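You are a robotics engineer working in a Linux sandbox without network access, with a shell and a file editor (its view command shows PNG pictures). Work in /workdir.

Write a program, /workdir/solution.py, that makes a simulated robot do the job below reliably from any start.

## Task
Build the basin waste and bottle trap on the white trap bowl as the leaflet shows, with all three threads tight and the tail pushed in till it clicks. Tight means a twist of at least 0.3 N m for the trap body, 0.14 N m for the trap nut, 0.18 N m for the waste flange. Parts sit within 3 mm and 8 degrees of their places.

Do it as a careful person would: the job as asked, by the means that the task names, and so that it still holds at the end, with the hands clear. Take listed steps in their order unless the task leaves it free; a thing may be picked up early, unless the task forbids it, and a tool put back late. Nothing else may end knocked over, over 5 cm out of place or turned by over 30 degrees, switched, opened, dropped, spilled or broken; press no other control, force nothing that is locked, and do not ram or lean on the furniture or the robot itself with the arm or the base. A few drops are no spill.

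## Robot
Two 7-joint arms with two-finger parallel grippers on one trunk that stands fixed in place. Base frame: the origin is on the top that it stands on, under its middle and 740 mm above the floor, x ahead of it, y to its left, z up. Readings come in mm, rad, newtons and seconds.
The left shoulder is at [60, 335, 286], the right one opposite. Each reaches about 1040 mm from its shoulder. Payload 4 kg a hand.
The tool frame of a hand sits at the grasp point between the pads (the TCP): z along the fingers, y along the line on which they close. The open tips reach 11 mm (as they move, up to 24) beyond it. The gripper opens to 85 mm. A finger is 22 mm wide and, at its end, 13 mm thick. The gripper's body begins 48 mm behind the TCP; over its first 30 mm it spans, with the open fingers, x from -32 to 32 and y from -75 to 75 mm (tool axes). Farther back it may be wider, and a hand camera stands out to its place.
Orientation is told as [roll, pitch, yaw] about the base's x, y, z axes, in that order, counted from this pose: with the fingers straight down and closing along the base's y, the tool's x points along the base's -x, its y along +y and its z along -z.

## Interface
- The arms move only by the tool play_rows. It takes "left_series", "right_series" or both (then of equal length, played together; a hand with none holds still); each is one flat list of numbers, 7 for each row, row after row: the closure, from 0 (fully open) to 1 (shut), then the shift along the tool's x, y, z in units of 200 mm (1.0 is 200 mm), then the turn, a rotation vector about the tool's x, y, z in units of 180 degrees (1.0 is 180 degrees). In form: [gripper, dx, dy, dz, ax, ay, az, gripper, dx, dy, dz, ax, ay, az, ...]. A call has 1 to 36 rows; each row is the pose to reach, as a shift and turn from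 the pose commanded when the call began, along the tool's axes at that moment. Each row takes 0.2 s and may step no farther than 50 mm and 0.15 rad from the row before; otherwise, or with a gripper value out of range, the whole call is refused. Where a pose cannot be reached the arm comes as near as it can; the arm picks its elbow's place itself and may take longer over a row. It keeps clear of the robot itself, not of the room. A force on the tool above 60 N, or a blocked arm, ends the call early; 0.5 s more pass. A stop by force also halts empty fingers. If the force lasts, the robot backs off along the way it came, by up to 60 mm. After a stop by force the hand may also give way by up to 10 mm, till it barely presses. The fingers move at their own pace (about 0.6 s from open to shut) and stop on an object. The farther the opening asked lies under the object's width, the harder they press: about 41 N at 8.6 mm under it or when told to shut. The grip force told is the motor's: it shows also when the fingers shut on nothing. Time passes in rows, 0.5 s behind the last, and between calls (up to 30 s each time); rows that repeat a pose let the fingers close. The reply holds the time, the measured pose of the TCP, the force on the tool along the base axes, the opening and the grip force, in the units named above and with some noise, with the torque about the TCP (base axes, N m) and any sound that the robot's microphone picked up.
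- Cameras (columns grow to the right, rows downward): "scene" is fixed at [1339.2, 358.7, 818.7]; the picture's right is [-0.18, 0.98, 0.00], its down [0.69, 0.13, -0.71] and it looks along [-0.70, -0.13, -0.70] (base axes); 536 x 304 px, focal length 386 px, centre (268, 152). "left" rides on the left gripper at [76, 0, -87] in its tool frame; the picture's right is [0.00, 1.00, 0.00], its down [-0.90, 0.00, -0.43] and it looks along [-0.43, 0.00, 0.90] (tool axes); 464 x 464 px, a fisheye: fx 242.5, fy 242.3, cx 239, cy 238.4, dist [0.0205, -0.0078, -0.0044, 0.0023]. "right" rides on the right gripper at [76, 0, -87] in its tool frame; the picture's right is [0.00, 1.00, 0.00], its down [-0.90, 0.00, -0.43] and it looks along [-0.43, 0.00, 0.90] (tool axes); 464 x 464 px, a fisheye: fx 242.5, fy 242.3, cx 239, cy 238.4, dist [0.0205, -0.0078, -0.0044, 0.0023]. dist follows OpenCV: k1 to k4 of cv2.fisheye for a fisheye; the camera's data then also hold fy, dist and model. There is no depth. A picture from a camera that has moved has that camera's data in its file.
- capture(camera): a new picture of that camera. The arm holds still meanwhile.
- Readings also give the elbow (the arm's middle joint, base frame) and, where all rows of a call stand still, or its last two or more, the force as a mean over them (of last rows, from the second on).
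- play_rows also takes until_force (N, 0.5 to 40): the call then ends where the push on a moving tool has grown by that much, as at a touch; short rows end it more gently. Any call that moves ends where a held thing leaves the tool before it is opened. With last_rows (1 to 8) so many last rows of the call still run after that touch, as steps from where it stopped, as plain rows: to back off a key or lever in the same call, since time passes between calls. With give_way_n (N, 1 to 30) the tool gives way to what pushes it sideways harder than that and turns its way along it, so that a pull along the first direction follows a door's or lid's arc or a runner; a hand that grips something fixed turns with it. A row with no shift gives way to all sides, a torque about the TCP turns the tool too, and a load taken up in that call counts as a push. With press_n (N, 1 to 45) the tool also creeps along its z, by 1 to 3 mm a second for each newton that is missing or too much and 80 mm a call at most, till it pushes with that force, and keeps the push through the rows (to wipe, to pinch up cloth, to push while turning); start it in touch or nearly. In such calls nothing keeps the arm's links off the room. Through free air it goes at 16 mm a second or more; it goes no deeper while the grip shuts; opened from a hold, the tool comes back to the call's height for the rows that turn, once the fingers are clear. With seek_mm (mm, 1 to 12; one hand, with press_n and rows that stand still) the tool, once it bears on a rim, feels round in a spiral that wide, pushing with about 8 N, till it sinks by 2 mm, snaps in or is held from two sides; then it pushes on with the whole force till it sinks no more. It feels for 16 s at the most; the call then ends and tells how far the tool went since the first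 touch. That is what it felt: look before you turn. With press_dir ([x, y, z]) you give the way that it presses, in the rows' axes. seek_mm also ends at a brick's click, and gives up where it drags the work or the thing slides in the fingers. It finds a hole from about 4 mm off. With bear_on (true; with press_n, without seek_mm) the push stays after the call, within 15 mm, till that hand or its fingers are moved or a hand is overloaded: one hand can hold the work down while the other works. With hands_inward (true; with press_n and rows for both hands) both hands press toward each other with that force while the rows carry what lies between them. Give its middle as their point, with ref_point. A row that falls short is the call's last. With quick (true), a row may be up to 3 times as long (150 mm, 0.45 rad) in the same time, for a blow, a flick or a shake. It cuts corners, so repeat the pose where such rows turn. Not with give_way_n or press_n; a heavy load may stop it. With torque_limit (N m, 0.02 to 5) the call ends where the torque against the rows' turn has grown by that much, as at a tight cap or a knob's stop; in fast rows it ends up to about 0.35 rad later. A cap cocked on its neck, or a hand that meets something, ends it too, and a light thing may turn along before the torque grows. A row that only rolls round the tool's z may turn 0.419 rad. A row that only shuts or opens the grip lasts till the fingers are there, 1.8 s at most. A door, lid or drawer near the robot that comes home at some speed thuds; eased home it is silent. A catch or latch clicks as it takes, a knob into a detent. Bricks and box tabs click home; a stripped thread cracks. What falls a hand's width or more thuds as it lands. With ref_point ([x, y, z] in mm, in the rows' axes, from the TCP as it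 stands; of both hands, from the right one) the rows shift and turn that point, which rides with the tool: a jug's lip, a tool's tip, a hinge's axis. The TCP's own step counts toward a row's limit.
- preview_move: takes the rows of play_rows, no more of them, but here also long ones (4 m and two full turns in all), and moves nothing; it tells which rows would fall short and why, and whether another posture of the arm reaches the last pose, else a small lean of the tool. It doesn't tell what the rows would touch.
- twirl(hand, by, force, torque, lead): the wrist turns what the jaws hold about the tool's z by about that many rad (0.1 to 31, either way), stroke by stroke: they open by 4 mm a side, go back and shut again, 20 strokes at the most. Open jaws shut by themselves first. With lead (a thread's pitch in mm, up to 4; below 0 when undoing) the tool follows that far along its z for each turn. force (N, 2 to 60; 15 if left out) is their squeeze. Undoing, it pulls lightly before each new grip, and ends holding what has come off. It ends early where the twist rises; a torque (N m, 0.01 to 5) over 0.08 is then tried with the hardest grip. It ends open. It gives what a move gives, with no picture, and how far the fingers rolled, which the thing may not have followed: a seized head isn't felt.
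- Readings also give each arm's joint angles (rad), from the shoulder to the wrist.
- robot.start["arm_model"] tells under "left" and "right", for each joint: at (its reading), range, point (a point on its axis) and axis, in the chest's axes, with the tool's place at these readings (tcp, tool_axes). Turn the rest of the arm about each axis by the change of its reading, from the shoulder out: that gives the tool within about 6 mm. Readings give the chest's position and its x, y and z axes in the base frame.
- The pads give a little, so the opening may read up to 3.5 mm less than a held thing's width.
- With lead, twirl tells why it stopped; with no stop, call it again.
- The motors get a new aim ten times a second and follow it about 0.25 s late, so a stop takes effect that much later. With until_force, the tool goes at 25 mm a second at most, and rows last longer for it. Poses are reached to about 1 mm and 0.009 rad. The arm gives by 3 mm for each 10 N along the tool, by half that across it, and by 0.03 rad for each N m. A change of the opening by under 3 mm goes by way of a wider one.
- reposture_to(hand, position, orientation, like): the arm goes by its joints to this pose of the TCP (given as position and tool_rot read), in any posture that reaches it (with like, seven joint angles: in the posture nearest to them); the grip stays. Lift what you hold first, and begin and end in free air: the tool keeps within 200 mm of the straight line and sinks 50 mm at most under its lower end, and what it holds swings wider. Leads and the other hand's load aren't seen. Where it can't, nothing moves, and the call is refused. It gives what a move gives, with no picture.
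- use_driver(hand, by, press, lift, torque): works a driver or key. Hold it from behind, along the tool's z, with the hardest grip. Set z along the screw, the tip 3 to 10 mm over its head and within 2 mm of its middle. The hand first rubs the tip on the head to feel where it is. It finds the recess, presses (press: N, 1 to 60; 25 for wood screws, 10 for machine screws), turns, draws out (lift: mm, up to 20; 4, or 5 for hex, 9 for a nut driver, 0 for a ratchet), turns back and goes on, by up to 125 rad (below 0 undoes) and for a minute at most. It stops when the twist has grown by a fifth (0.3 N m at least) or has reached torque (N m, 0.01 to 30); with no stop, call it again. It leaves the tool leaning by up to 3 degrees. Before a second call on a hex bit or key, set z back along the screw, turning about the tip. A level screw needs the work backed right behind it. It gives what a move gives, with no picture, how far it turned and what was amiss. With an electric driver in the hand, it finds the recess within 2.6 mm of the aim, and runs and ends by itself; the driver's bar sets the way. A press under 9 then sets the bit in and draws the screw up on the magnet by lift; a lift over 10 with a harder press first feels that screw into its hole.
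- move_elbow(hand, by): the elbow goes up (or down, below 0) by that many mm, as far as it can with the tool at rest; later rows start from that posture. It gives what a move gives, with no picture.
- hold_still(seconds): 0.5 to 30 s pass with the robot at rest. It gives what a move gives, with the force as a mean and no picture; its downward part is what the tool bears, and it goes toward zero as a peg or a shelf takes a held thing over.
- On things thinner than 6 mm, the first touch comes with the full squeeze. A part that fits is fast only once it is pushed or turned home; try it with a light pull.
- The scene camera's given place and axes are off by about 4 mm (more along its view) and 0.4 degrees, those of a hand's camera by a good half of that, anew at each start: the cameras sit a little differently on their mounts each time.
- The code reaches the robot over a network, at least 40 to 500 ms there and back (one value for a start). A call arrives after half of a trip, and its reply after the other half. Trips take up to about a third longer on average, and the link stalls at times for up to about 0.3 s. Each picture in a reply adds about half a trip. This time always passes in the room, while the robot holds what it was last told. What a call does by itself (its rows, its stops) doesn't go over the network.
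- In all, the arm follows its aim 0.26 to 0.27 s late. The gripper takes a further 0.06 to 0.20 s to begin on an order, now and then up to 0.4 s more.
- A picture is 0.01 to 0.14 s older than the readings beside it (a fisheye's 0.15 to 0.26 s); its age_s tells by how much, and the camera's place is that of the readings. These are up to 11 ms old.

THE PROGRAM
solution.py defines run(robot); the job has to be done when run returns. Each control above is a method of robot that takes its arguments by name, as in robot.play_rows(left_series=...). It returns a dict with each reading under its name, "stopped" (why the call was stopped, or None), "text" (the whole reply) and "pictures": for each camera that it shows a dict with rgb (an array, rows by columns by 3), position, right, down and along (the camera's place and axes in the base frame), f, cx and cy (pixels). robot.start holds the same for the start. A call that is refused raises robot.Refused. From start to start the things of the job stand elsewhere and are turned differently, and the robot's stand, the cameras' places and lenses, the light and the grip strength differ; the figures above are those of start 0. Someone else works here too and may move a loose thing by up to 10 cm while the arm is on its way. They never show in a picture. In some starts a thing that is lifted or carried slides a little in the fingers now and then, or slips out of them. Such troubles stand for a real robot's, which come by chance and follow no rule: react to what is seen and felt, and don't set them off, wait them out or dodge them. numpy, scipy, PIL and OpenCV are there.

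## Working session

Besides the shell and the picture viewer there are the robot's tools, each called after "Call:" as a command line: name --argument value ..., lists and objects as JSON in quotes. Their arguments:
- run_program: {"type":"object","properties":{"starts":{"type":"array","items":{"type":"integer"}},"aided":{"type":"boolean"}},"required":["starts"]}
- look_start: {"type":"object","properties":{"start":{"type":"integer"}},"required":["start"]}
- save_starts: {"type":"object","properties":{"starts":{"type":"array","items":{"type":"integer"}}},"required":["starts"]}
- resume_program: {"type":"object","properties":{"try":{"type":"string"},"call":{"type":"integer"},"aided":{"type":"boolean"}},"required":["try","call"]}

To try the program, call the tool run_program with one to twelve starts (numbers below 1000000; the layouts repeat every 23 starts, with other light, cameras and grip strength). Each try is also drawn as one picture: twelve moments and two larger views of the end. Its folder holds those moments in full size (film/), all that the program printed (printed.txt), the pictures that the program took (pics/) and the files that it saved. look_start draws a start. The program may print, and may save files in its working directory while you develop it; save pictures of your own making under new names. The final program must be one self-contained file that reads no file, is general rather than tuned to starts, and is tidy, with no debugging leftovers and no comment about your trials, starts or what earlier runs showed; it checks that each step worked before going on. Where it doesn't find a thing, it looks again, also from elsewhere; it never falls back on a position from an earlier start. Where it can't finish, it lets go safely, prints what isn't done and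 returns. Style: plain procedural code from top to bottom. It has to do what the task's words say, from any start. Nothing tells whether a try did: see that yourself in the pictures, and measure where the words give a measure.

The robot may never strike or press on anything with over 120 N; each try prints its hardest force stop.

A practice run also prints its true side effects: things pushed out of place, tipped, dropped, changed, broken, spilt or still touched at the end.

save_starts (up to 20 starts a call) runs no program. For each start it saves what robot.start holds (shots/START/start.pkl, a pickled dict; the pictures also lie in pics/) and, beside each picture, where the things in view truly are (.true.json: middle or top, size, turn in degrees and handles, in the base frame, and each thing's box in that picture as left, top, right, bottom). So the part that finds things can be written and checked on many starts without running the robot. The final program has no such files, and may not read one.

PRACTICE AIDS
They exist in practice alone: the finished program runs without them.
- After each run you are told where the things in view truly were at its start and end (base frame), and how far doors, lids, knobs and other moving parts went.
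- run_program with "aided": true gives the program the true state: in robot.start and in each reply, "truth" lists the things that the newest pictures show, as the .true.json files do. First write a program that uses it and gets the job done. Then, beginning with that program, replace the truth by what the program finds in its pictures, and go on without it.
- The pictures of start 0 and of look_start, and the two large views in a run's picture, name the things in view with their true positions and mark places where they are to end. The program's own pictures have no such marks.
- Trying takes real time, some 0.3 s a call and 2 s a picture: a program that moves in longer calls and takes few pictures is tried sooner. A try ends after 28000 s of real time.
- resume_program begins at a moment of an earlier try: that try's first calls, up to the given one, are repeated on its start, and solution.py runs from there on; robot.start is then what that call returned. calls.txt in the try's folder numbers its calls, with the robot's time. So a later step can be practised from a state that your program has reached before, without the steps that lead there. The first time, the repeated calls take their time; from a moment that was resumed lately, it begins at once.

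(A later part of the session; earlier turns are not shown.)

```bash
cd /workdir && cat w/search.py
```

```text
FLAT = [10, 10, 0.03, 0.03, 0.03, 30]
FREE = [10, 10, 6, 25, 25, 30]
MAP_STEP = 3.0
MAP = np.dstack([*np.meshgrid(np.arange(60, 1080, MAP_STEP), np.arange(-300, 900, MAP_STEP)), np.zeros((400, 340))])


def tint(colours, channel, other):
    return (colours[..., channel] - colours[..., other]) / (colours[..., channel] + colours[..., other] + 20)


def greenness(colours):
    return np.clip((tint(colours, 1, 0) - S["green"]) / 0.04 + 1.75, 0, 1) * (tint(colours, 2, 1) < 0.06)


def table_map(views, height=0.0):
    """Over the map: +1 where the views show the green table top, -1 where they show something else, 0 if unseen."""
    votes = seen = 0
    for view in views:
        pixels = project(view, MAP + UP * height)
        weight = sample(view["field"], pixels)[..., 2] * (np.linalg.norm(MAP - view["position"], axis=2) < 520)
        colours = sample(view["image"], pixels)
        votes = votes + weight * (2 * greenness(colours) * (tint(colours, 1, 0) < 0.33) - 1)
        seen = seen + weight
    return (votes / np.maximum(seen, 1)).astype(np.float32)


def find_table_edge(table):
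    """The table's edge on the right arm's side: its outward normal, and its distance along that."""
    best = 0, None
    for angle in np.radians(np.arange(-150, 30, 0.5)):
        along = ((MAP @ heading(angle)).ravel() + 2000) / MAP_STEP
        drop = np.convolve(np.bincount(along.astype(int), table.ravel()), [-1, -1, -1, 1, 1, 1], "same")
        if drop.max() > best[0]:
            best = drop.max(), (heading(angle), drop.argmax() * MAP_STEP - 2000)
    return best[1]


def find_rectangle(table, half, yaws):
    """Middle and axes of the rectangle of this size that stands out best from the table."""
    offsets = np.dstack([*np.meshgrid(*[np.arange(-85, 86) * MAP_STEP] * 2), np.zeros((171, 171))])
    best = -np.inf, None
    for yaw in yaws:
        outside = (np.abs(offsets @ turn(UP * yaw))[..., :2] - half[:2]).max(2)
        band = np.clip(outside / MAP_STEP, -1, 1) * (np.abs(outside) < 15)
        score = cv2.filter2D(table, -1, band.astype(np.float32), borderType=cv2.BORDER_CONSTANT)
        if score.max() > best[0]:
            best = score.max(), (MAP.reshape(-1, 3)[score.argmax()], turn(UP * yaw))
    return best[1]


def find_furniture(views):
    """Find the table's edge, the board and the leaflet, and fit the camera's mount to the board."""
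    S["green"] = np.percentile([tint(view["image"][40:260:4, 80:400:4], 1, 0) for view in views], 80)
    place, axes = find_rectangle(table_map(views, BOARD[2]), BOARD, np.radians(np.arange(0, 180, 1.5)))
    place, axes = calibrate([("board", place, axes, views, FLAT)], (8, 6, 5, 4, 3, 2.5, 2))[0]
    S["board"] = max([(place, axes), (place, axes @ turn(UP * np.pi))], key=lambda b: support("board", *b, views))
    table = table_map(views)
    S["edge"] = find_table_edge(table)
    S["table"] = table.copy()
    table[beyond_board(MAP) < 5] = 0
    table[MAP @ S["edge"][0] > S["edge"][1] - 20] = 0
    facing = np.arctan2(S["edge"][0][1], S["edge"][0][0]) + np.pi / 2
    S["leaflet"] = find_rectangle(table, LEAFLET * [1, 0.5, 0], facing + np.radians(np.arange(-25, 26)))
    return support("board", *S["board"], views) > 0.3


def beyond_board(points):
    return (np.abs((points - S["board"][0]) @ S["board"][1])[..., :2] - BOARD[:2]).max(-1)


def beyond_leaflet(points):
    return (np.abs((points - S["leaflet"][0]) @ S["leaflet"][1])[..., :2] - LEAFLET[:2] * [1, 0.5]).max(-1)


def from_edge(points):
    return S["edge"][1] - points @ S["edge"][0]


def peg_place(index):
    return S["board"][0] + S["board"][1] @ [*PEGS[index][:2], 0]


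def ground(points, margin=0.0):
    """The height of the table, the board or a peg under these points."""
    height = (beyond_board(points) < margin) * BOARD[2]
    for index, (_, _, radius, top) in enumerate(PEGS):
        distance = np.linalg.norm((points - peg_place(index))[..., :2], axis=-1)
        hollow = (index > 3) * (radius - 2.5 - margin)
        height = np.where((distance < radius + margin) & (distance >= hollow), top, height)
    return height


@lru_cache(None)
def bulk(name):
    """Points inside a part's material, in its own frame."""
    points = []
    for solid, foot, axes in pieces(name, np.zeros(3), np.eye(3)):
        rows, columns = np.nonzero(section(solid))
        picks = np.linspace(0, len(rows) - 1, 400 if solid == name else 100).astype(int)
        angles = np.arange(len(picks)) * 2.39996
        radii, heights = columns[picks] / 4, rows[picks] / 4 - 1
        points.append(foot + np.c_[radii * np.cos(angles), radii * np.sin(angles), heights] @ axes.T)
    return np.vstack(points)


def has_colour(name, colours):
    """Where these colours are ones that the part may have."""
    if name == "washer":
        return tint(colours, 0, 1) - np.abs(tint(colours, 1, 2)) > 0.1
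    if name in ("gasket", "basket"):
        return (tint(colours, 2, 0) > 0.15) & (tint(colours, 2, 1) > 0.03)
    if name == "seal":
        return (colours.max(-1) < 175) & ((greenness(colours) < 0.5) | (colours.max(-1) < 60))
    return (greenness(colours) < 0.5) & (np.abs(tint(colours, 0, 2)) < 0.25)


def colour_share(name, foot, axes, views):
    points = foot + bulk(name)[::3] @ axes.T
    hits = [has_colour(name, sample(view["image"], project(view, points)))[in_sight(view, points)] for view in views]
    return sum(hit.sum() for hit in hits) / (sum(map(len, hits)) + 1)


def nearest_views(views, place, count):
    """The views that show this place best: near ones in which no other part is in the way."""
    ring = place + 15 * np.array([heading(angle) for angle in range(6)])
    good = [view for view in views if in_sight(view, place[None])[0]]
    return sorted(good, key=lambda view: np.linalg.norm(view["position"] - place)
                  - 250 * sample(view["free"], project(view, ring))[:, 2].mean())[:count]


def erase(views, name, foot, axes):
    """Take a found part's edges out of the views' fields, so that no other part is laid on them."""
    for view in views:
        hull = cv2.convexHull(project(view, foot + bulk(name) @ axes.T).astype(np.int32))
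        if np.abs(hull).max() < 700:
            mask = cv2.dilate(cv2.fillConvexPoly(np.zeros(view["field"].shape[:2], np.uint8), hull, 1), np.ones((5, 5)))
            view["free"] = view["free"] * (1 - mask[..., None])


def likely_places(name, views, around, radius):
    """The places on the table near which the views show curved edges of the part's colour that nothing explains."""
    places = MAP.reshape(-1, 3)
    places = places[(np.linalg.norm(places[:, :2] - around[:2], axis=1) < radius) & (from_edge(places) > 0)
                    & (beyond_leaflet(places) > 0)]
    size = np.hypot(extent(name)[0], extent(name)[1] / 2)
    edges = seen = 0
    for view in views:
        field = view["free"][..., :2] * cv2.dilate(has_colour(name, view["image"]) * 1.0, np.ones((5, 5)))[..., None]
        view["blurred"] = np.dstack([cv2.GaussianBlur(field, (0, 0), 1.0), view["field"][..., 2]]).astype(np.float32)
        window = (int(2.2 * size * view["f"] / view["position"][2]),) * 2
        curved = cv2.blur(np.linalg.norm(field, axis=2), window) - np.linalg.norm(cv2.blur(field, window), axis=2)
        pixels = project(view, places + UP * 20)
        weight = sample(view["field"], pixels)[:, 2] * (np.linalg.norm(places - view["position"], axis=1) < 480)
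        edges, seen = edges + weight * sample(curved, pixels) * window[0], seen + weight
    return places[edges > 1.5 * np.maximum(seen, 1)]


def standing_height(name, tilt):
    """The height of a part's middle over the ground when it touches it at this tilt."""
    return max(r * np.sin(tilt) - (z - extent(name)[1] / 2) * np.cos(tilt) for r, z in PROFILE[name] + [(0, 0)])


def attitudes(name, tilts):
    """Ways in which a part may rest: its axes, and the height of its middle over the ground."""
    radius, height = extent(name)
    for tilt in np.radians(tilts):
        count = int(2 * np.pi * np.sin(tilt) * max(radius, height / 2) / 9) + 1
        for azimuth in np.arange(count) * 2 * np.pi / count:
            yield turn(heading(azimuth) * tilt), standing_height(name, tilt)


def scan(name, middles, axes, views):
    """How well a part's outline runs along the edges in the views, at each of these neighbouring places."""
    centre = middles.mean(0)
    found = total = 0
    for view in views:
        points, tangents, weights, _ = outline(view, name, centre - middle(name, 0, axes), axes, 7)
        points, tangents = points[weights == 1], tangents[weights == 1]
        normals = image_motion(view, points, tangents)[2]
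        values = sample(view["blurred"], project(view, points + (middles - centre)[:, None]))
        found = found + values[..., 0] @ (normals[:, 0] ** 2 - normals[:, 1] ** 2) + values[..., 1] @ (2 * normals.prod(1))
        total = total + values[..., 2].sum(1)
    return found / (total + 30)


def tilt_of(axes):
    return np.arccos(np.clip(axes[2, 2], -1, 1))


def is_flat(axes):
    return abs(axes[2, 2]) > 0.9999


def can_rest(name, foot, axes):
    """Whether the ground bears a part in this pose, on all sides of its middle."""
    points = foot + bulk(name) @ axes.T
    touching = points[points[:, 2] - ground(points, 1.5) < 5] - middle(name, foot, axes)
    borne = all((touching @ heading(angle) > -4).any() for angle in np.arange(0, 6.2, 0.4))
    return borne and (points[:, 2] - ground(points, -3)).min() > -4


def merit(name, foot, axes, views, others=()):
    """How well a pose explains the views: about 1 for the part's true pose."""
    colour = min(1, 0.2 + 1.2 * colour_share(name, foot, axes, views))
    return support(name, foot, axes, views, others) * colour / PARTS[name]["support"]


def refined(name, foot, axes, views):
    near = nearest_views(views, middle(name, foot, axes), 4)
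    flat = is_flat(axes)
    foot, axes = fit(name, foot, axes, near, FLAT if flat else FREE)
    likely = (1 if can_rest(name, foot, axes) else 0.75) * (1 if flat else 0.95 if tilt_of(axes) > 0.06 else 0.85)
    return merit(name, foot, axes, near) * likely, name, foot, axes


def offers(name, views, around, radius, tilts):
    """The few poses of a part that suit the views best, each with its merit."""
    shape = "barrel" if name == "body" else name
    places = likely_places(name, views, around, radius)
    tiles = np.unique(places // 66, axis=0, return_inverse=True)[1].ravel()
    guesses = []
    for tile in np.unique(tiles):
        here = places[tiles == tile]
        near = nearest_views(views, here.mean(0) + UP * 20, 3)
        beyond = beyond_board(here)
        spots = np.vstack([here[beyond > -10], here[beyond < 3] + UP * BOARD[2]])
        for axes, height in attitudes(shape, tilts) if near else ():
            scores = scan(shape, spots + UP * height, axes, near)
            guesses.append((scores.max(), spots[scores.argmax()] + UP * height, axes))
    chosen = []
    for _, place, axes in sorted(guesses, key=lambda guess: -guess[0]):
        rivals = [other for at, other in chosen if np.linalg.norm(at - place) < 25]
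        if len(rivals) < 5 and all(other[:, 2] @ axes[:, 2] < 0.97 for other in rivals):
            chosen.append((place, axes))
    found = []
    for place, axes in chosen[:4 if len(tilts) == 1 else 16]:
        if name == "body":
            near = nearest_views(views, place, 4)
            rolls = [axes @ turn(UP * roll) for roll in np.arange(0, 2 * np.pi, 0.2)]
            axes = max(rolls, key=lambda rolled: scan(name, place[None], rolled, near))
        found.append(refined(name, place - middle(name, 0, axes), axes, views))
    return found


def known():
    return [(name, *place) for name, place in (*S["things"].items(), *S["stack"].items())]


def overlaps(name, foot, axes):
    points = foot + bulk(name)[::4] @ axes.T
    for other, other_foot, other_axes in known():
        local = (points - other_foot) @ other_axes
        radius, height = extent(other)
        inside = (np.hypot(local[:, 0], local[:, 1]) < radius + 1) & (local[:, 2] > -10) & (local[:, 2] < height + 5)
        if inside.mean() > 0.3:
            return True
    return False


def search(names, views, around=SHOULDER, radius=950, doubt=0.55):
    """Find these parts in the views: on their pegs, else standing upright, else lying in any way."""
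    for name in names:
        S["things"].pop(name, None)
    for view in views:
        view["free"] = view["field"]
    for thing in known():
        erase(views, *thing)
    for stage, least in (("peg", 0.7), ("upright", 0.8), ("any", doubt)):
        found = []
        for name in (name for name in names if name not in S["things"]):
            if stage != "peg":
                found += offers(name, views, around, radius, (0,) + PARTS[name]["tilts"] * (stage == "any"))
            elif "peg" in PARTS[name] and nearest_views(views, peg_place(PARTS[name]["peg"]), 1):
                found.append(refined(name, peg_place(PARTS[name]["peg"]) + UP * PEGS[0][3], np.eye(3), views))
        for value, name, foot, axes in sorted(found, key=lambda offer: -offer[0]):
            if value > least and name not in S["things"] and not overlaps(name, foot, axes):
                S["things"][name] = foot, axes
                erase(views, name, foot, axes)
    return all(name in S["things"] for name in names)


def refit(name, views):
    """The best pose of a part near where it was last seen, with its merit."""
    foot, axes = S["things"][name]
    place = middle(name, foot, axes)
    leans = [axes] + [turn(heading(angle) * 0.25) @ axes for angle in np.arange(0, 6, np.pi / 3)]
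    starts = [(place - middle(name, 0, leaned), leaned) for leaned in leans]
    if axes[2, 2] > 0.8:
        level = swing(axes[:, 2], UP) @ axes
        starts += [(place * [1, 1, 0] + UP * z, level) for z in (0, BOARD[2], 17, PEGS[0][3]) if abs(z - foot[2]) < 8]
    return max((refined(name, *start, views) for start in starts), key=lambda offer: offer[0])
```

```bash
cd /workdir && cat w/plan.py; cat w/dev.py; cat w/dv.py
```

```text
SPARE = 14.0


def arm_boxes(width):
    """The gripper with its camera, the block opposite and the wrist."""
    more = [((30, -18, -125), (99, 18, -85)), ((-61, -40, -135), (-30, 40, -98)), ((-48, -48, -330), (48, 48, -125))]
    return np.vstack([hand_boxes(width), more])


def box_points(boxes, count):
    steps = np.stack(np.meshgrid(*[np.linspace(0, 1, count)] * 3), -1).reshape(-1, 3)
    return (boxes[:, None, 0] + steps * (boxes[:, None, 1] - boxes[:, None, 0])).reshape(-1, 3)


def moving_boxes():
    """The left gripper as it is now, with the part that it holds."""
    boxes = arm_boxes(85 * (1 - S["closure"]["left"]) if not S["held"] else S["now"]["left_width"])
    if S["held"]:
        name, foot, axes = S["held"]
        points = foot + bulk(name) @ axes.T
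        boxes = np.vstack([boxes, [(points.min(0), points.max(0))]])
    return boxes


def obstacles(but=None):
    """Points on all that stands up from the table: parts, the leaflet and the right hand."""
    clouds = [foot + bulk(name) @ axes.T for name, foot, axes in known() if name != but]
    if "body" in S["stack"]:
        clouds += [S["stack"]["body"][0] + bulk("body")[400::3] @ turn(UP * roll) for roll in np.arange(0, 6, 0.7)]
    if "leaflet" in S:
        u, v = (grid.ravel() for grid in np.meshgrid(np.linspace(-1, 1, 36), np.linspace(0, 1, 28)))
        clouds.append(S["leaflet"][0] + (np.c_[u, v - 0.5, v] * LEAFLET) @ S["leaflet"][1].T)
    place, axes = pose("right")
    clouds.append(place + box_points(arm_boxes(S["now"]["right_width"]), 5) @ axes.T)
    return np.vstack(clouds)


def clearance(place, axes, boxes, cloud):
    local = (cloud - place) @ axes
    local = local[(np.abs(local[:, :2]) < 135).all(1), None]
    return np.maximum(boxes[:, 0] - local, local - boxes[:, 1]).max(2).min(initial=35)


def sunk(place, axes, boxes):
    """How far these boxes reach into the table, the board or a peg."""
    points = place + box_points(boxes, 4) @ axes.T
    return (ground(points, 1.0) - points[:, 2]).max()


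def raised(place, axes, boxes, cloud):
    """The lowest place at or over this one where the hand is above all loose parts and clear of everything else."""
    tops = [(foot + bulk(name) @ own.T)[:, 2].max() for name, (foot, own) in S["things"].items()]
    lowest = place[2] + (box_points(boxes, 2) @ axes[2]).min()
    place = place + UP * max(0, max(tops + [58]) + 12 - lowest)
    while clearance(place, axes, boxes, cloud) < 14:
        place = place + UP * 7
    return place


def go(goal, axes):
    """Take the left hand to a pose: up, across over all that is in the way, and down with care."""
    boxes, cloud, pace = moving_boxes(), obstacles(), 28 if S["held"] else 42
    way = [pose()] + line_to(goal, axes, "left", pace)
    heights = maximum_filter1d([raised(*stop, boxes, cloud)[2] for stop in way], 3)
    path = [way[0]]
    for (place, stop_axes), height in zip(way, heights):
        last, step = path[-1][0], np.r_[place[:2], height] - path[-1][0]
        count = int(np.linalg.norm(step) / (pace + 4)) + 1
        path += [(last + step * (k + 1) / count, stop_axes) for k in range(count)]
    if not follow(path[1:]):
        return False
    if pose()[0][2] > goal[2] + 2 and not move(goal, axes, pace=5, until_force=8):
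        return False
    return np.linalg.norm(pose()[0] - goal) < 6


def view_pose(target, yaw, height):
    """A safe pose over a target, leaning outward no more than the arm's reach asks."""
    boxes, cloud = moving_boxes(), obstacles()
    for lean in np.arange(0, 0.85, 0.1):
        back = UP * np.cos(lean) - heading(azimuth_of(target)) * np.sin(lean)
        axes = tool(yaw, back)
        place = raised(target + back * (height - target[2]) / back[2], axes, boxes, cloud)
        if left_posture(place, axes) is not None:
            return place, axes
    return None


def side_view(name, yaw):
    """A pose from which a part is in plain view, well to the side of this yaw."""
    place = middle(name, *S["things"][name])
    solids = [solid for other in known() if other[0] != name for solid in pieces(*other)]
    points = S["things"][name][0] + bulk(name)[::10] @ S["things"][name][1].T
    choices = []
    for spin in (-1.5, 1.5, -2.2, 2.2, -0.9, 0.9):
        found = view_pose(place, yaw + spin, points[:, 2].max() + 65)
        if found:
            covered = hidden(found[0] + found[1] @ CAMERA_PLACE, points, solids).mean()
            choices.append((8 * covered + abs(abs(spin) - 1.6) + 0.2 * roll_for(*found) ** 2, found))
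    return min(choices, key=lambda choice: choice[0])[1] if choices else None


def grasp_choices(name):
    """Ways to take a part as (cost, tool axes, point between the pads, depth, width), the cheapest first."""
    foot, own = S["things"][name]
    axis, now = own[:, 2], pose()[1]
    level = np.array([0.0, 1, 0]) if is_flat(own) else unit(np.cross(UP, axis))
    choices = []
    for angle in np.arange(24) * np.pi / 12:
        closing = turn(axis * angle) @ level
        for pitch in np.arange(-32, 33) / 12 if abs(closing[2]) < 0.5 else ():
            along = turn(closing * pitch) @ -axis
            if along[2] < -0.45:
                axes = np.stack([np.cross(closing, along), closing, along], 1)
                roll = abs(roll_for(foot, axes))
                cost = (pitch != 0) + pitch ** 2 + 0.8 * np.arccos(min(1, -along[2])) ** 2 + 2 * closing[2] ** 2
                cost += 0.02 * roll + max(0, roll - 1.8) ** 2 + 0.05 * min(1, np.linalg.norm(axes - now))
                choices += [(cost + 0.3 * rank + 1.0 * (rank > 0 and pitch == 0), axes, foot + axis * height, depth, width)
                            for rank, (height, depth, width) in enumerate(PARTS[name]["grips"])]
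    return sorted(choices, key=lambda choice: choice[0])


def standoff(name, place, axes):
    """The pose from which the open fingers go straight in: 25 mm short of the part."""
    points = (S["things"][name][0] + bulk(name) @ S["things"][name][1].T - place) @ axes
    return place + axes[:, 2] * (points[:, 2].min() - 45)


def best_grasp(name):
    """The best way to take a part as (place, axes, width), or None."""
    foot, own = S["things"][name]
    cloud, itself = obstacles(name), foot + bulk(name) @ own.T
    best = np.inf, None
    for cost, axes, contact, depth, width in grasp_choices(name):
        if cost >= best[0]:
            break
        boxes = np.vstack([arm_boxes(width + 2), hand_boxes(width + SPARE)])
        place = contact + axes[:, 2] * (depth - tip_reach(width))
        place = place + UP * max(0, sunk(place, axes, boxes) + 0.3 + 2 * (1 + axes[2, 2]))
        across, _, deep = (contact - place) @ axes
        if abs(across) > 8 or tip_reach(width) - deep < min(depth - 0.8, 3) or clearance(place, axes, boxes, itself) < 0:
            continue
        room = clearance(place, axes, boxes, cloud)
        cost += 0.05 * abs(across) + 0.015 * max(0, 12 - room) ** 2
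        if room > -0.5 and cost < best[0]:
            ready = standoff(name, place, axes)
            if all(left_posture(p, axes) is not None for p in (place, ready, ready + UP * max(0, 150 - ready[2]))):
                best = cost, (place, axes, width)
    return best[1]


def plain_table(spot, radius):
    near = (np.linalg.norm(MAP - spot, axis=2) < radius) & (from_edge(MAP) > 8)
    return (S["table"][near] > 0).mean() > 0.97


def free_spots():
    """Places on the table with room to stand a part, the nearest to the hand first."""
    cloud = obstacles()
    cloud = cloud[cloud[:, 2] < 200]
    spots = MAP[::6, ::6].reshape(-1, 3)
    reach = np.linalg.norm((spots - SHOULDER)[:, :2], axis=1)
    spots = spots[(reach > 330) & (reach < 660) & (from_edge(spots) > 70) & (beyond_leaflet(spots) > 70)]
    around = spots[:, None] + [radius * heading(angle) for radius in (15, 32) for angle in np.arange(0, 6, 0.5)]
    height = ground(around, 8)
    even = (height.max(1) == height.min(1)) & (height[:, 0] <= BOARD[2])
    spots = spots[even] + UP * height[even, :1]
    room = cKDTree(cloud[:, :2]).query(spots[:, :2])[0]
    cost = np.linalg.norm(spots - pose()[0], axis=1) + 8 * np.maximum(0, 85 - room) + 3 * np.maximum(0, 130 - from_edge(spots))
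    return [spots[k] for k in np.argsort(cost)[:120] if room[k] > 45 and (spots[k, 2] or plain_table(spots[k], 45))]


def landing(spots):
    """A pose that stands the held part on one of these spots, upright or as nearly so as the hand can lean."""
    name, foot, own = S["held"]
    boxes = np.vstack([arm_boxes(S["now"]["left_width"]), hand_boxes(S["now"]["left_width"] + SPARE)])
    cloud = obstacles()
    pitch = np.arccos(np.clip(-own[2, 2], -1, 1))
    for lean in np.arange(min(pitch, 1.1), -0.01, -0.1):
        for spot in spots[:12]:
            choices = []
            for roll in np.arange(-2.4, 2.5, 0.3):
                level = tool(np.pi + azimuth_of(spot) - roll)
                axes = turn(unit(np.cross(level @ own[:, 2], UP)) * lean) @ level
                place = spot + UP * standing_height(name, pitch - lean) - axes @ middle(name, foot, own)
                room = clearance(place, axes, boxes, cloud)
                if room > 8 and sunk(place, axes, boxes) < 1.5:
                    inward = axes[:, 2] @ -heading(azimuth_of(spot))
                    choices.append((0.1 * abs(roll) + inward - 0.03 * room, place, axes))
            for _, place, axes in sorted(choices, key=lambda choice: choice[0]):
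                if all(left_posture(place + UP * up, axes) is not None for up in (0, 140)):
                    return place, axes
    return None


def holding_pose(spot):
    """The pose in which the right hand holds the bowl at this spot, from beyond the table's edge."""
    inward = turn(UP * np.radians(-7)) @ -S["edge"][0]
    along = inward * np.cos(np.radians(13)) - UP * np.sin(np.radians(13))
    closing = np.cross(inward, UP)
    return spot * [1, 1, 0] + UP * 27 - inward * 7, np.stack([np.cross(closing, along), closing, along], 1)


def right_posture(place, axes):
    return inverse("right", place, axes, [0.03, 1.34, -0.28, 1.49, 2.16, -1.27, -0.43])


def work_spots():
    """Free places along the table's edge, between the arms, where the right hand can hold the bowl; the best first."""
    between = np.array([410.0, 30, 0])
    between += S["edge"][0] * (from_edge(between) - 79)
    cloud = obstacles("bowl")
    cloud = cloud[from_edge(cloud) > 0]
    spots = []
    for along in np.arange(-90, 91, 15):
        spot = between + along * np.cross(UP, S["edge"][0])
        room = np.linalg.norm((cloud - spot)[:, :2], axis=1).min()
        if room > 60 and plain_table(spot, 50) and right_posture(*holding_pose(spot)) is not None:
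            spots.append((abs(along) + 3 * max(0, 105 - room), spot))
    return [spot for _, spot in sorted(spots, key=lambda choice: choice[0])]
import pickle
def dinit(robot):
    S.update(robot=robot,now=dict(robot.start),closure={h:0. for h in('left','right')},chest=np.array(robot.start['chest position']),T={})
    m=robot.start.get('arm_model') or pickle.loads(MODEL)
    S['model']={h:{k:np.array(v) for k,v in m[h].items()} for h in m}
    for h in('left','right'):
        if robot.start[h+'_finger_force']>5: S['closure'][h]=1.
        else: S['closure'][h]=float(np.clip(1-robot.start[h+'_width']/85.3,0,1))
    tr(robot.start)
    np.set_printoptions(precision=2,suppress=True,linewidth=200)
def log(*a):
    with open('log.txt','a') as f: print(*a,file=f)
def tr(r):
    for t in r.get('truth') or []: S['T'][t['name'].split()[-1]]=t
def snap(c,name=None):
    r=S['robot'].capture(camera=c); tr(r); pic=r['pictures'][c]
    if name: pickle.dump((pic,{k:v for k,v in S['now'].items() if k not in('pictures','arm_model','truth')},r.get('truth')),open(name+'.pkl','wb'))
    return pic
def say(tag,h='left'):
    n=S['now']; extra=[l for l in n['text'].split('\n') if not l.startswith(('time_s','left_','right_','chest','left joints','right joints'))]
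    log('%6.1f'%n['time_s'],tag,n[h+'_position'],n[h+'_tool_rot'],'F',n[h+'_force'],'M',n[h+'_wrist_torque'],'w',n[h+'_width'],n[h+'_finger_force'],'|'.join(extra).replace('; the commanded pose now lies on the row\'s line, as far along as the tool got','').replace('the force on the tool changed by as much as was asked','touch'))
def tru(*names):
    snap('scene')
    for n in names:
        t=S['T'][n]; log('     TRUE',n,t['centre'],'yaw',t['yaw'],'tilt',t['tilt'],t['foot_top_z'])
def side(az,tilt):
    z=heading(az)*np.cos(tilt)-UP*np.sin(tilt); y=heading(az-np.pi/2); return np.stack([np.cross(y,z),y,z],1)
MODEL=b'\x80\x04\x95\xad\x06\x00\x00\x00\x00\x00\x00}\x94(\x8c\x04left\x94}\x94(\x8c\x02at\x94]\x94(G\xbf\xb5\xb6\xc3v\x0b\xf5\xd8G?\xc5>\xd5\'\xe5!WG?\xdb\xf8L\xadW\xbc\x7fG?\xfa\x11r\xef\n\xe56G\xbf\xb2E\xf5\xad\x96\xa6\xa0G?\xf5\xccc\xf1A \\G\xc0\x04\xe1\xea5\x93_\xc4e\x8c\x05range\x94]\x94(]\x94(G\xc0\x08oD\x91)\x88\x90G@\x08oD\x91)\x88\x90e]\x94(G\xc0\x01\x97\xc6\xfb\xd2s\xd6G@\x01\x97\xc6\xfb\xd2s\xd6e]\x94(G\xc0\x08oD\x91)\x88\x90G@\x08oD\x91)\x88\x90e]\x94(G?\xa1\xdf\xb98\x9bR\x00G@\x04>\xef^\xc8\x0cte]\x94(G\xc0\x08oD\x91)\x88\x90G@\x08oD\x91)\x88\x90e]\x94(G\xc0\x00V\x19\x11H\xfd\xa0G@\x00V\x19\x11H\xfd\xa0e]\x94(G\xc0\x08oD\x91)\x88\x90G@\x08oD\x91)\x88\x90ee\x8c\x05point\x94]\x94(]\x94(G@N\x00\x00\x00\x00\x00\x00G@t\xa0\x00\x00\x00\x00\x00G\xc0`\t\x99\x99\x99\x99\x9ae]\x94(G@M\xc0\x00\x00\x00\x00\x00G@t\xf6fffffG\x00\x00\x00\x00\x00\x00\x00\x00e]\x94(G@WffffffG@u\x8b33333G@i\xf0\x00\x00\x00\x00\x00e]\x94(G@`l\xcc\xcc\xcc\xcc\xcdG@ua\x99\x99\x99\x99\x9aG@y\xe9\x99\x99\x99\x99\x9ae]\x94(G@sd\xcc\xcc\xcc\xcc\xcdG@{~fffffG@w0\x00\x00\x00\x00\x00e]\x94(G@x\xfc\xcc\xcc\xcc\xcc\xcdG@~\xc333333G@u\xd1\x99\x99\x99\x99\x9ae]\x94(G@x\xfc\xcc\xcc\xcc\xcc\xcdG@~\xc1\x99\x99\x99\x99\x9aG@f\xb333333ee\x8c\x04axis\x94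]\x94(]\x94(G\x00\x00\x00\x00\x00\x00\x00\x00G\x00\x00\x00\x00\x00\x00\x00\x00G\xbf\xf0\x00\x00\x00\x00\x00\x00e]\x94(G\xbf\xb5\xae\xe61\xf8\xa0\x90G?\xef\xe2\x82@\xb7\x804G\x00\x00\x00\x00\x00\x00\x00\x00e]\x94(G?\xc5\x11\x9c\xe0u\xf6\xfdG?\x8c\xac\x081&\xe9yG?\xef\x8f\xc5\x04\x81o\x00e]\x94(G\xbf\xdf\x88e\x94\xafO\x0eG?\xeb\xc1\xbd\xa5\x11\x9c\xe0G?\xb1\xe4\xf7e\xfd\x8a\xdbe]\x94(G?\xea\xfd!\xff.H\xe9G?\xdf\xbb/\xecV\xd5\xd0G\xbf\xca~\xf9\xdb"\xd0\xe5e]\x94(G\xbf\xe06\xe2\xeb\x1cC-G?\xeb\x96R\xbd<6\x11G?\x1a6\xe2\xeb\x1cC-e]\x94(G\xbf\x1a6\xe2\xeb\x1cC-G\x00\x00\x00\x00\x00\x00\x00\x00G\xbf\xf0\x00\x00\x00\x00\x00\x00ee\x8c\x06slides\x94]\x94(\x89\x89\x89\x89\x89\x89\x89e\x8c\x03tcp\x94]\x94(G@x\xfc\xcc\xcc\xcc\xcc\xcdG@~\xc1\x99\x99\x99\x99\x9aG@C\xcc\xcc\xcc\xcc\xcc\xcde\x8c\ttool_axes\x94]\x94(]\x94(G\xbf\xf0\x00\x00\x00\x00\x00\x00G\x00\x00\x00\x00\x00\x00\x00\x00G?\x1a6\xe2\xeb\x1cC-e]\x94(G\x00\x00\x00\x00\x00\x00\x00\x00G?\xf0\x00\x00\x00\x00\x00\x00G\x00\x00\x00\x00\x00\x00\x00\x00e]\x94(G\xbf\x1a6\xe2\xeb\x1cC-G\x00\x00\x00\x00\x00\x00\x00\x00G\xbf\xf0\x00\x00\x00\x00\x00\x00eeu\x8c\x05right\x94}\x94(h\x03]\x94(G?\xe7E\xe0\xb4\xe1\x1d\xbdG?\xe1\xce\x1cX%[\x03G?\xf2\xbf\xbb\xd7\xb2\x03\x1dG?\xfaB\x11\x87\xe7\xc0nG\xbf\xe0\xef\n\xe56P\x1eG?\xf4\xd7\xe6p\xe2\xc1+G\xc0\x04\xd7\x8dO\xdf;deh\x05]\x94(]\x94(G\xc0\x08oD\x91)\x88\x90G@\x08oD\x91)\x88\x90e]\x94(G\xc0\x01\x97\xc6\xfb\xd2s\xd6G@\x01\x97\xc6\xfb\xd2s\xd6e]\x94(G\xc0\x08oD\x91)\x88\x90G@\x08oD\x91)\x88\x90e]\x94(G?\xa1\xdf\xb98\x9bR\x00G@\x04>\xef^\xc8\x0cte]\x94(G\xc0\x08oD\x91)\x88\x90G@\x08oD\x91)\x88\x90e]\x94(G\xc0\x00V\x19\x11H\xfd\xa0G@\x00V\x19\x11H\xfd\xa0e]\x94(G\xc0\x08oD\x91)\x88\x90G@\x08oD\x91)\x88\x90eeh\x0e]\x94(]\x94(G@N\x00\x00\x00\x00\x00\x00G\xc0t\xa0\x00\x00\x00\x00\x00G\xc0`\t\x99\x99\x99\x99\x9ae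]\x94(G@O\xcc\xcc\xcc\xcc\xcc\xcdG\xc0t\xe0\x00\x00\x00\x00\x00G\x00\x00\x00\x00\x00\x00\x00\x00e]\x94(G@b\xd9\x99\x99\x99\x99\x9aG\xc0p\x8efffffG@fVfffffe]\x94(G@m|\xcc\xcc\xcc\xcc\xcdG\xc0g<\xcc\xcc\xcc\xcc\xcdG@v#33333e]\x94(G@y\xac\xcc\xcc\xcc\xcc\xcdG\xc0q\xb6fffffG@r\x80\x00\x00\x00\x00\x00e]\x94(G@\x7f+33333G\xc0t\xf6fffffG@p\xc0\x00\x00\x00\x00\x00e]\x94(G@\x7f.fffffG\xc0t\xf333333G@Y&fffffeeh\x17]\x94(]\x94(G\x00\x00\x00\x00\x00\x00\x00\x00G\x00\x00\x00\x00\x00\x00\x00\x00G?\xf0\x00\x00\x00\x00\x00\x00e]\x94(G\xbf\xe5F\n\xa6L/\x83G?\xe7\xe7l\x8bC\x95\x81G\x00\x00\x00\x00\x00\x00\x00\x00e]\x94(G\xbf\xd9?|\xed\x91hsG\xbf\xd6xl"h\t\xd5G\xbf\xeb,\xa5zxl"e]\x94(G?\xd4\xe0u\xf6\xfd!\xffG?\xe9\xee\xcb\xfb\x15\xb5tG\xbf\xdf$tS\x8e\xf3Me]\x94(G\xbf\xea\x88\xcep:\xfb\x7fG?\xdf\x85\x1e\xb8Q\xeb\x85G?\xd0\xeaJ\x8c\x15L\x98e]\x94(G?\xe0W\xa7\x86\xc2&\x81G?\xeb\x83{J#9\xc1G?*6\xe2\xeb\x1cC-e]\x94(G\xbfF\xf0\x06\x8d\xb8\xba\xc7G?\x1a6\xe2\xeb\x1cC-G?\xf0\x00\x00\x00\x00\x00\x00eeh ]\x94(\x89\x89\x89\x89\x89\x89\x89eh"]\x94(G@\x7f0\x00\x00\x00\x00\x00G\xc0t\xf4\xcc\xcc\xcc\xcc\xcdG\xc0D\xc0\x00\x00\x00\x00\x00eh$]\x94(]\x94(G\xbf\xf0\x00\x00\x00\x00\x00\x00G\xbf:6\xe2\xeb\x1cC-G\xbfF\xf0\x06\x8d\xb8\xba\xc7e]\x94(G\xbf:6\xe2\xeb\x1cC-G?\xf0\x00\x00\x00\x00\x00\x00G\xbf\x1a6\xe2\xeb\x1cC-e]\x94(G?F\xf0\x06\x8d\xb8\xba\xc7G\xbf\x1a6\xe2\xeb\x1cC-G\xbf\xf0\x00\x00\x00\x00\x00\x00eeuu.'
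import pickle,glob,json,sys,time,os
os.environ['OMP_NUM_THREADS']=os.environ['OPENBLAS_NUM_THREADS']='1'
from PIL import Image
for f in ('motion','shapes','vision','search','plan'):
    if os.path.exists(f'/workdir/w/{f}.py'): exec(compile(open(f'/workdir/w/{f}.py').read(),f'/workdir/w/{f}.py','exec'))
cv2.setNumThreads(1)
np.set_printoptions(precision=2,suppress=True,linewidth=200)
set_mount(np.zeros(6)); S.update(stack={},things={},held=None,heard='')
_d=pickle.load(open('/workdir/shots/0/start.pkl','rb')); S['chest']=np.array(_d['chest position']); S['model']={h:{k:np.array(v) for k,v in _d['arm_model'][h].items()} for h in('left','right')}
NAMES='bowl seal tube body washer nut tail gasket flange basket cover'.split()
def load(fn):
    d=pickle.load(open(fn,'rb'))
    if isinstance(d,dict): d=(d,{},None)
    v=view_of(d[0],d[1].get('left_width',85) if isinstance(d[1],dict) else 85); v['now']=d[1]; v['truth']={t['name'].split()[-1]:t for t in (d[2] if len(d)>2 and d[2] else [])}; return v
def crop(v,c,half=40,N=330,things=(),others=()):
    c=np.array(c,float); px=project(v,c); eye=eye_of(v); s=half/np.linalg.norm(c-eye)*v['f']*1.05; k=N/(2*s)
    M=np.array([[k,0,N/2-k*px[0]],[0,k,N/2-k*px[1]]]); im=cv2.warpAffine(v['rgb'],M,(N,N),flags=cv2.INTER_CUBIC)
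    for t in things:
        P,T,W,_=visible_outline(v,*t,others=others)
        for p,w in zip(project(v,P),W): cv2.circle(im,tuple(np.round((M@[*p,1])*16).astype(int)),14,(255,0,255) if w==1 else (0,200,0),-1,cv2.LINE_AA,4)
    return im
def sheet(ims,n,fn='/workdir/w/a.png'):
    ims=list(ims)
    while len(ims)%n: ims.append(ims[0]*0)
    Image.fromarray(np.vstack([np.hstack(ims[i:i+n]) for i in range(0,len(ims),n)])).save(fn)
def truth(s):
    T={}
    for c in('scene','left','right'):
        for t in json.load(open(f'/workdir/shots/{s%23}/pics/000_{c}.true.json'))['things']: T[t['name'].split()[-1]]=t
    if 'board' not in T: T['board']=dict(centre=[553,350,16],yaw=46,size=[330,235,31],tilt=0,foot_top_z=[0,31])
    return T
def tpose(n,t):
    R=turn(UP*np.radians(t['yaw'])); c=np.array(t['centre'],float)
    f=c-UP*t['size'][2]/2-(n=='body')*11*R[:,0]-(n=='leaflet')*96.5*R[:,1]
    if not t['tilt']: f[2]=t['foot_top_z'][0]
    return f,R
```

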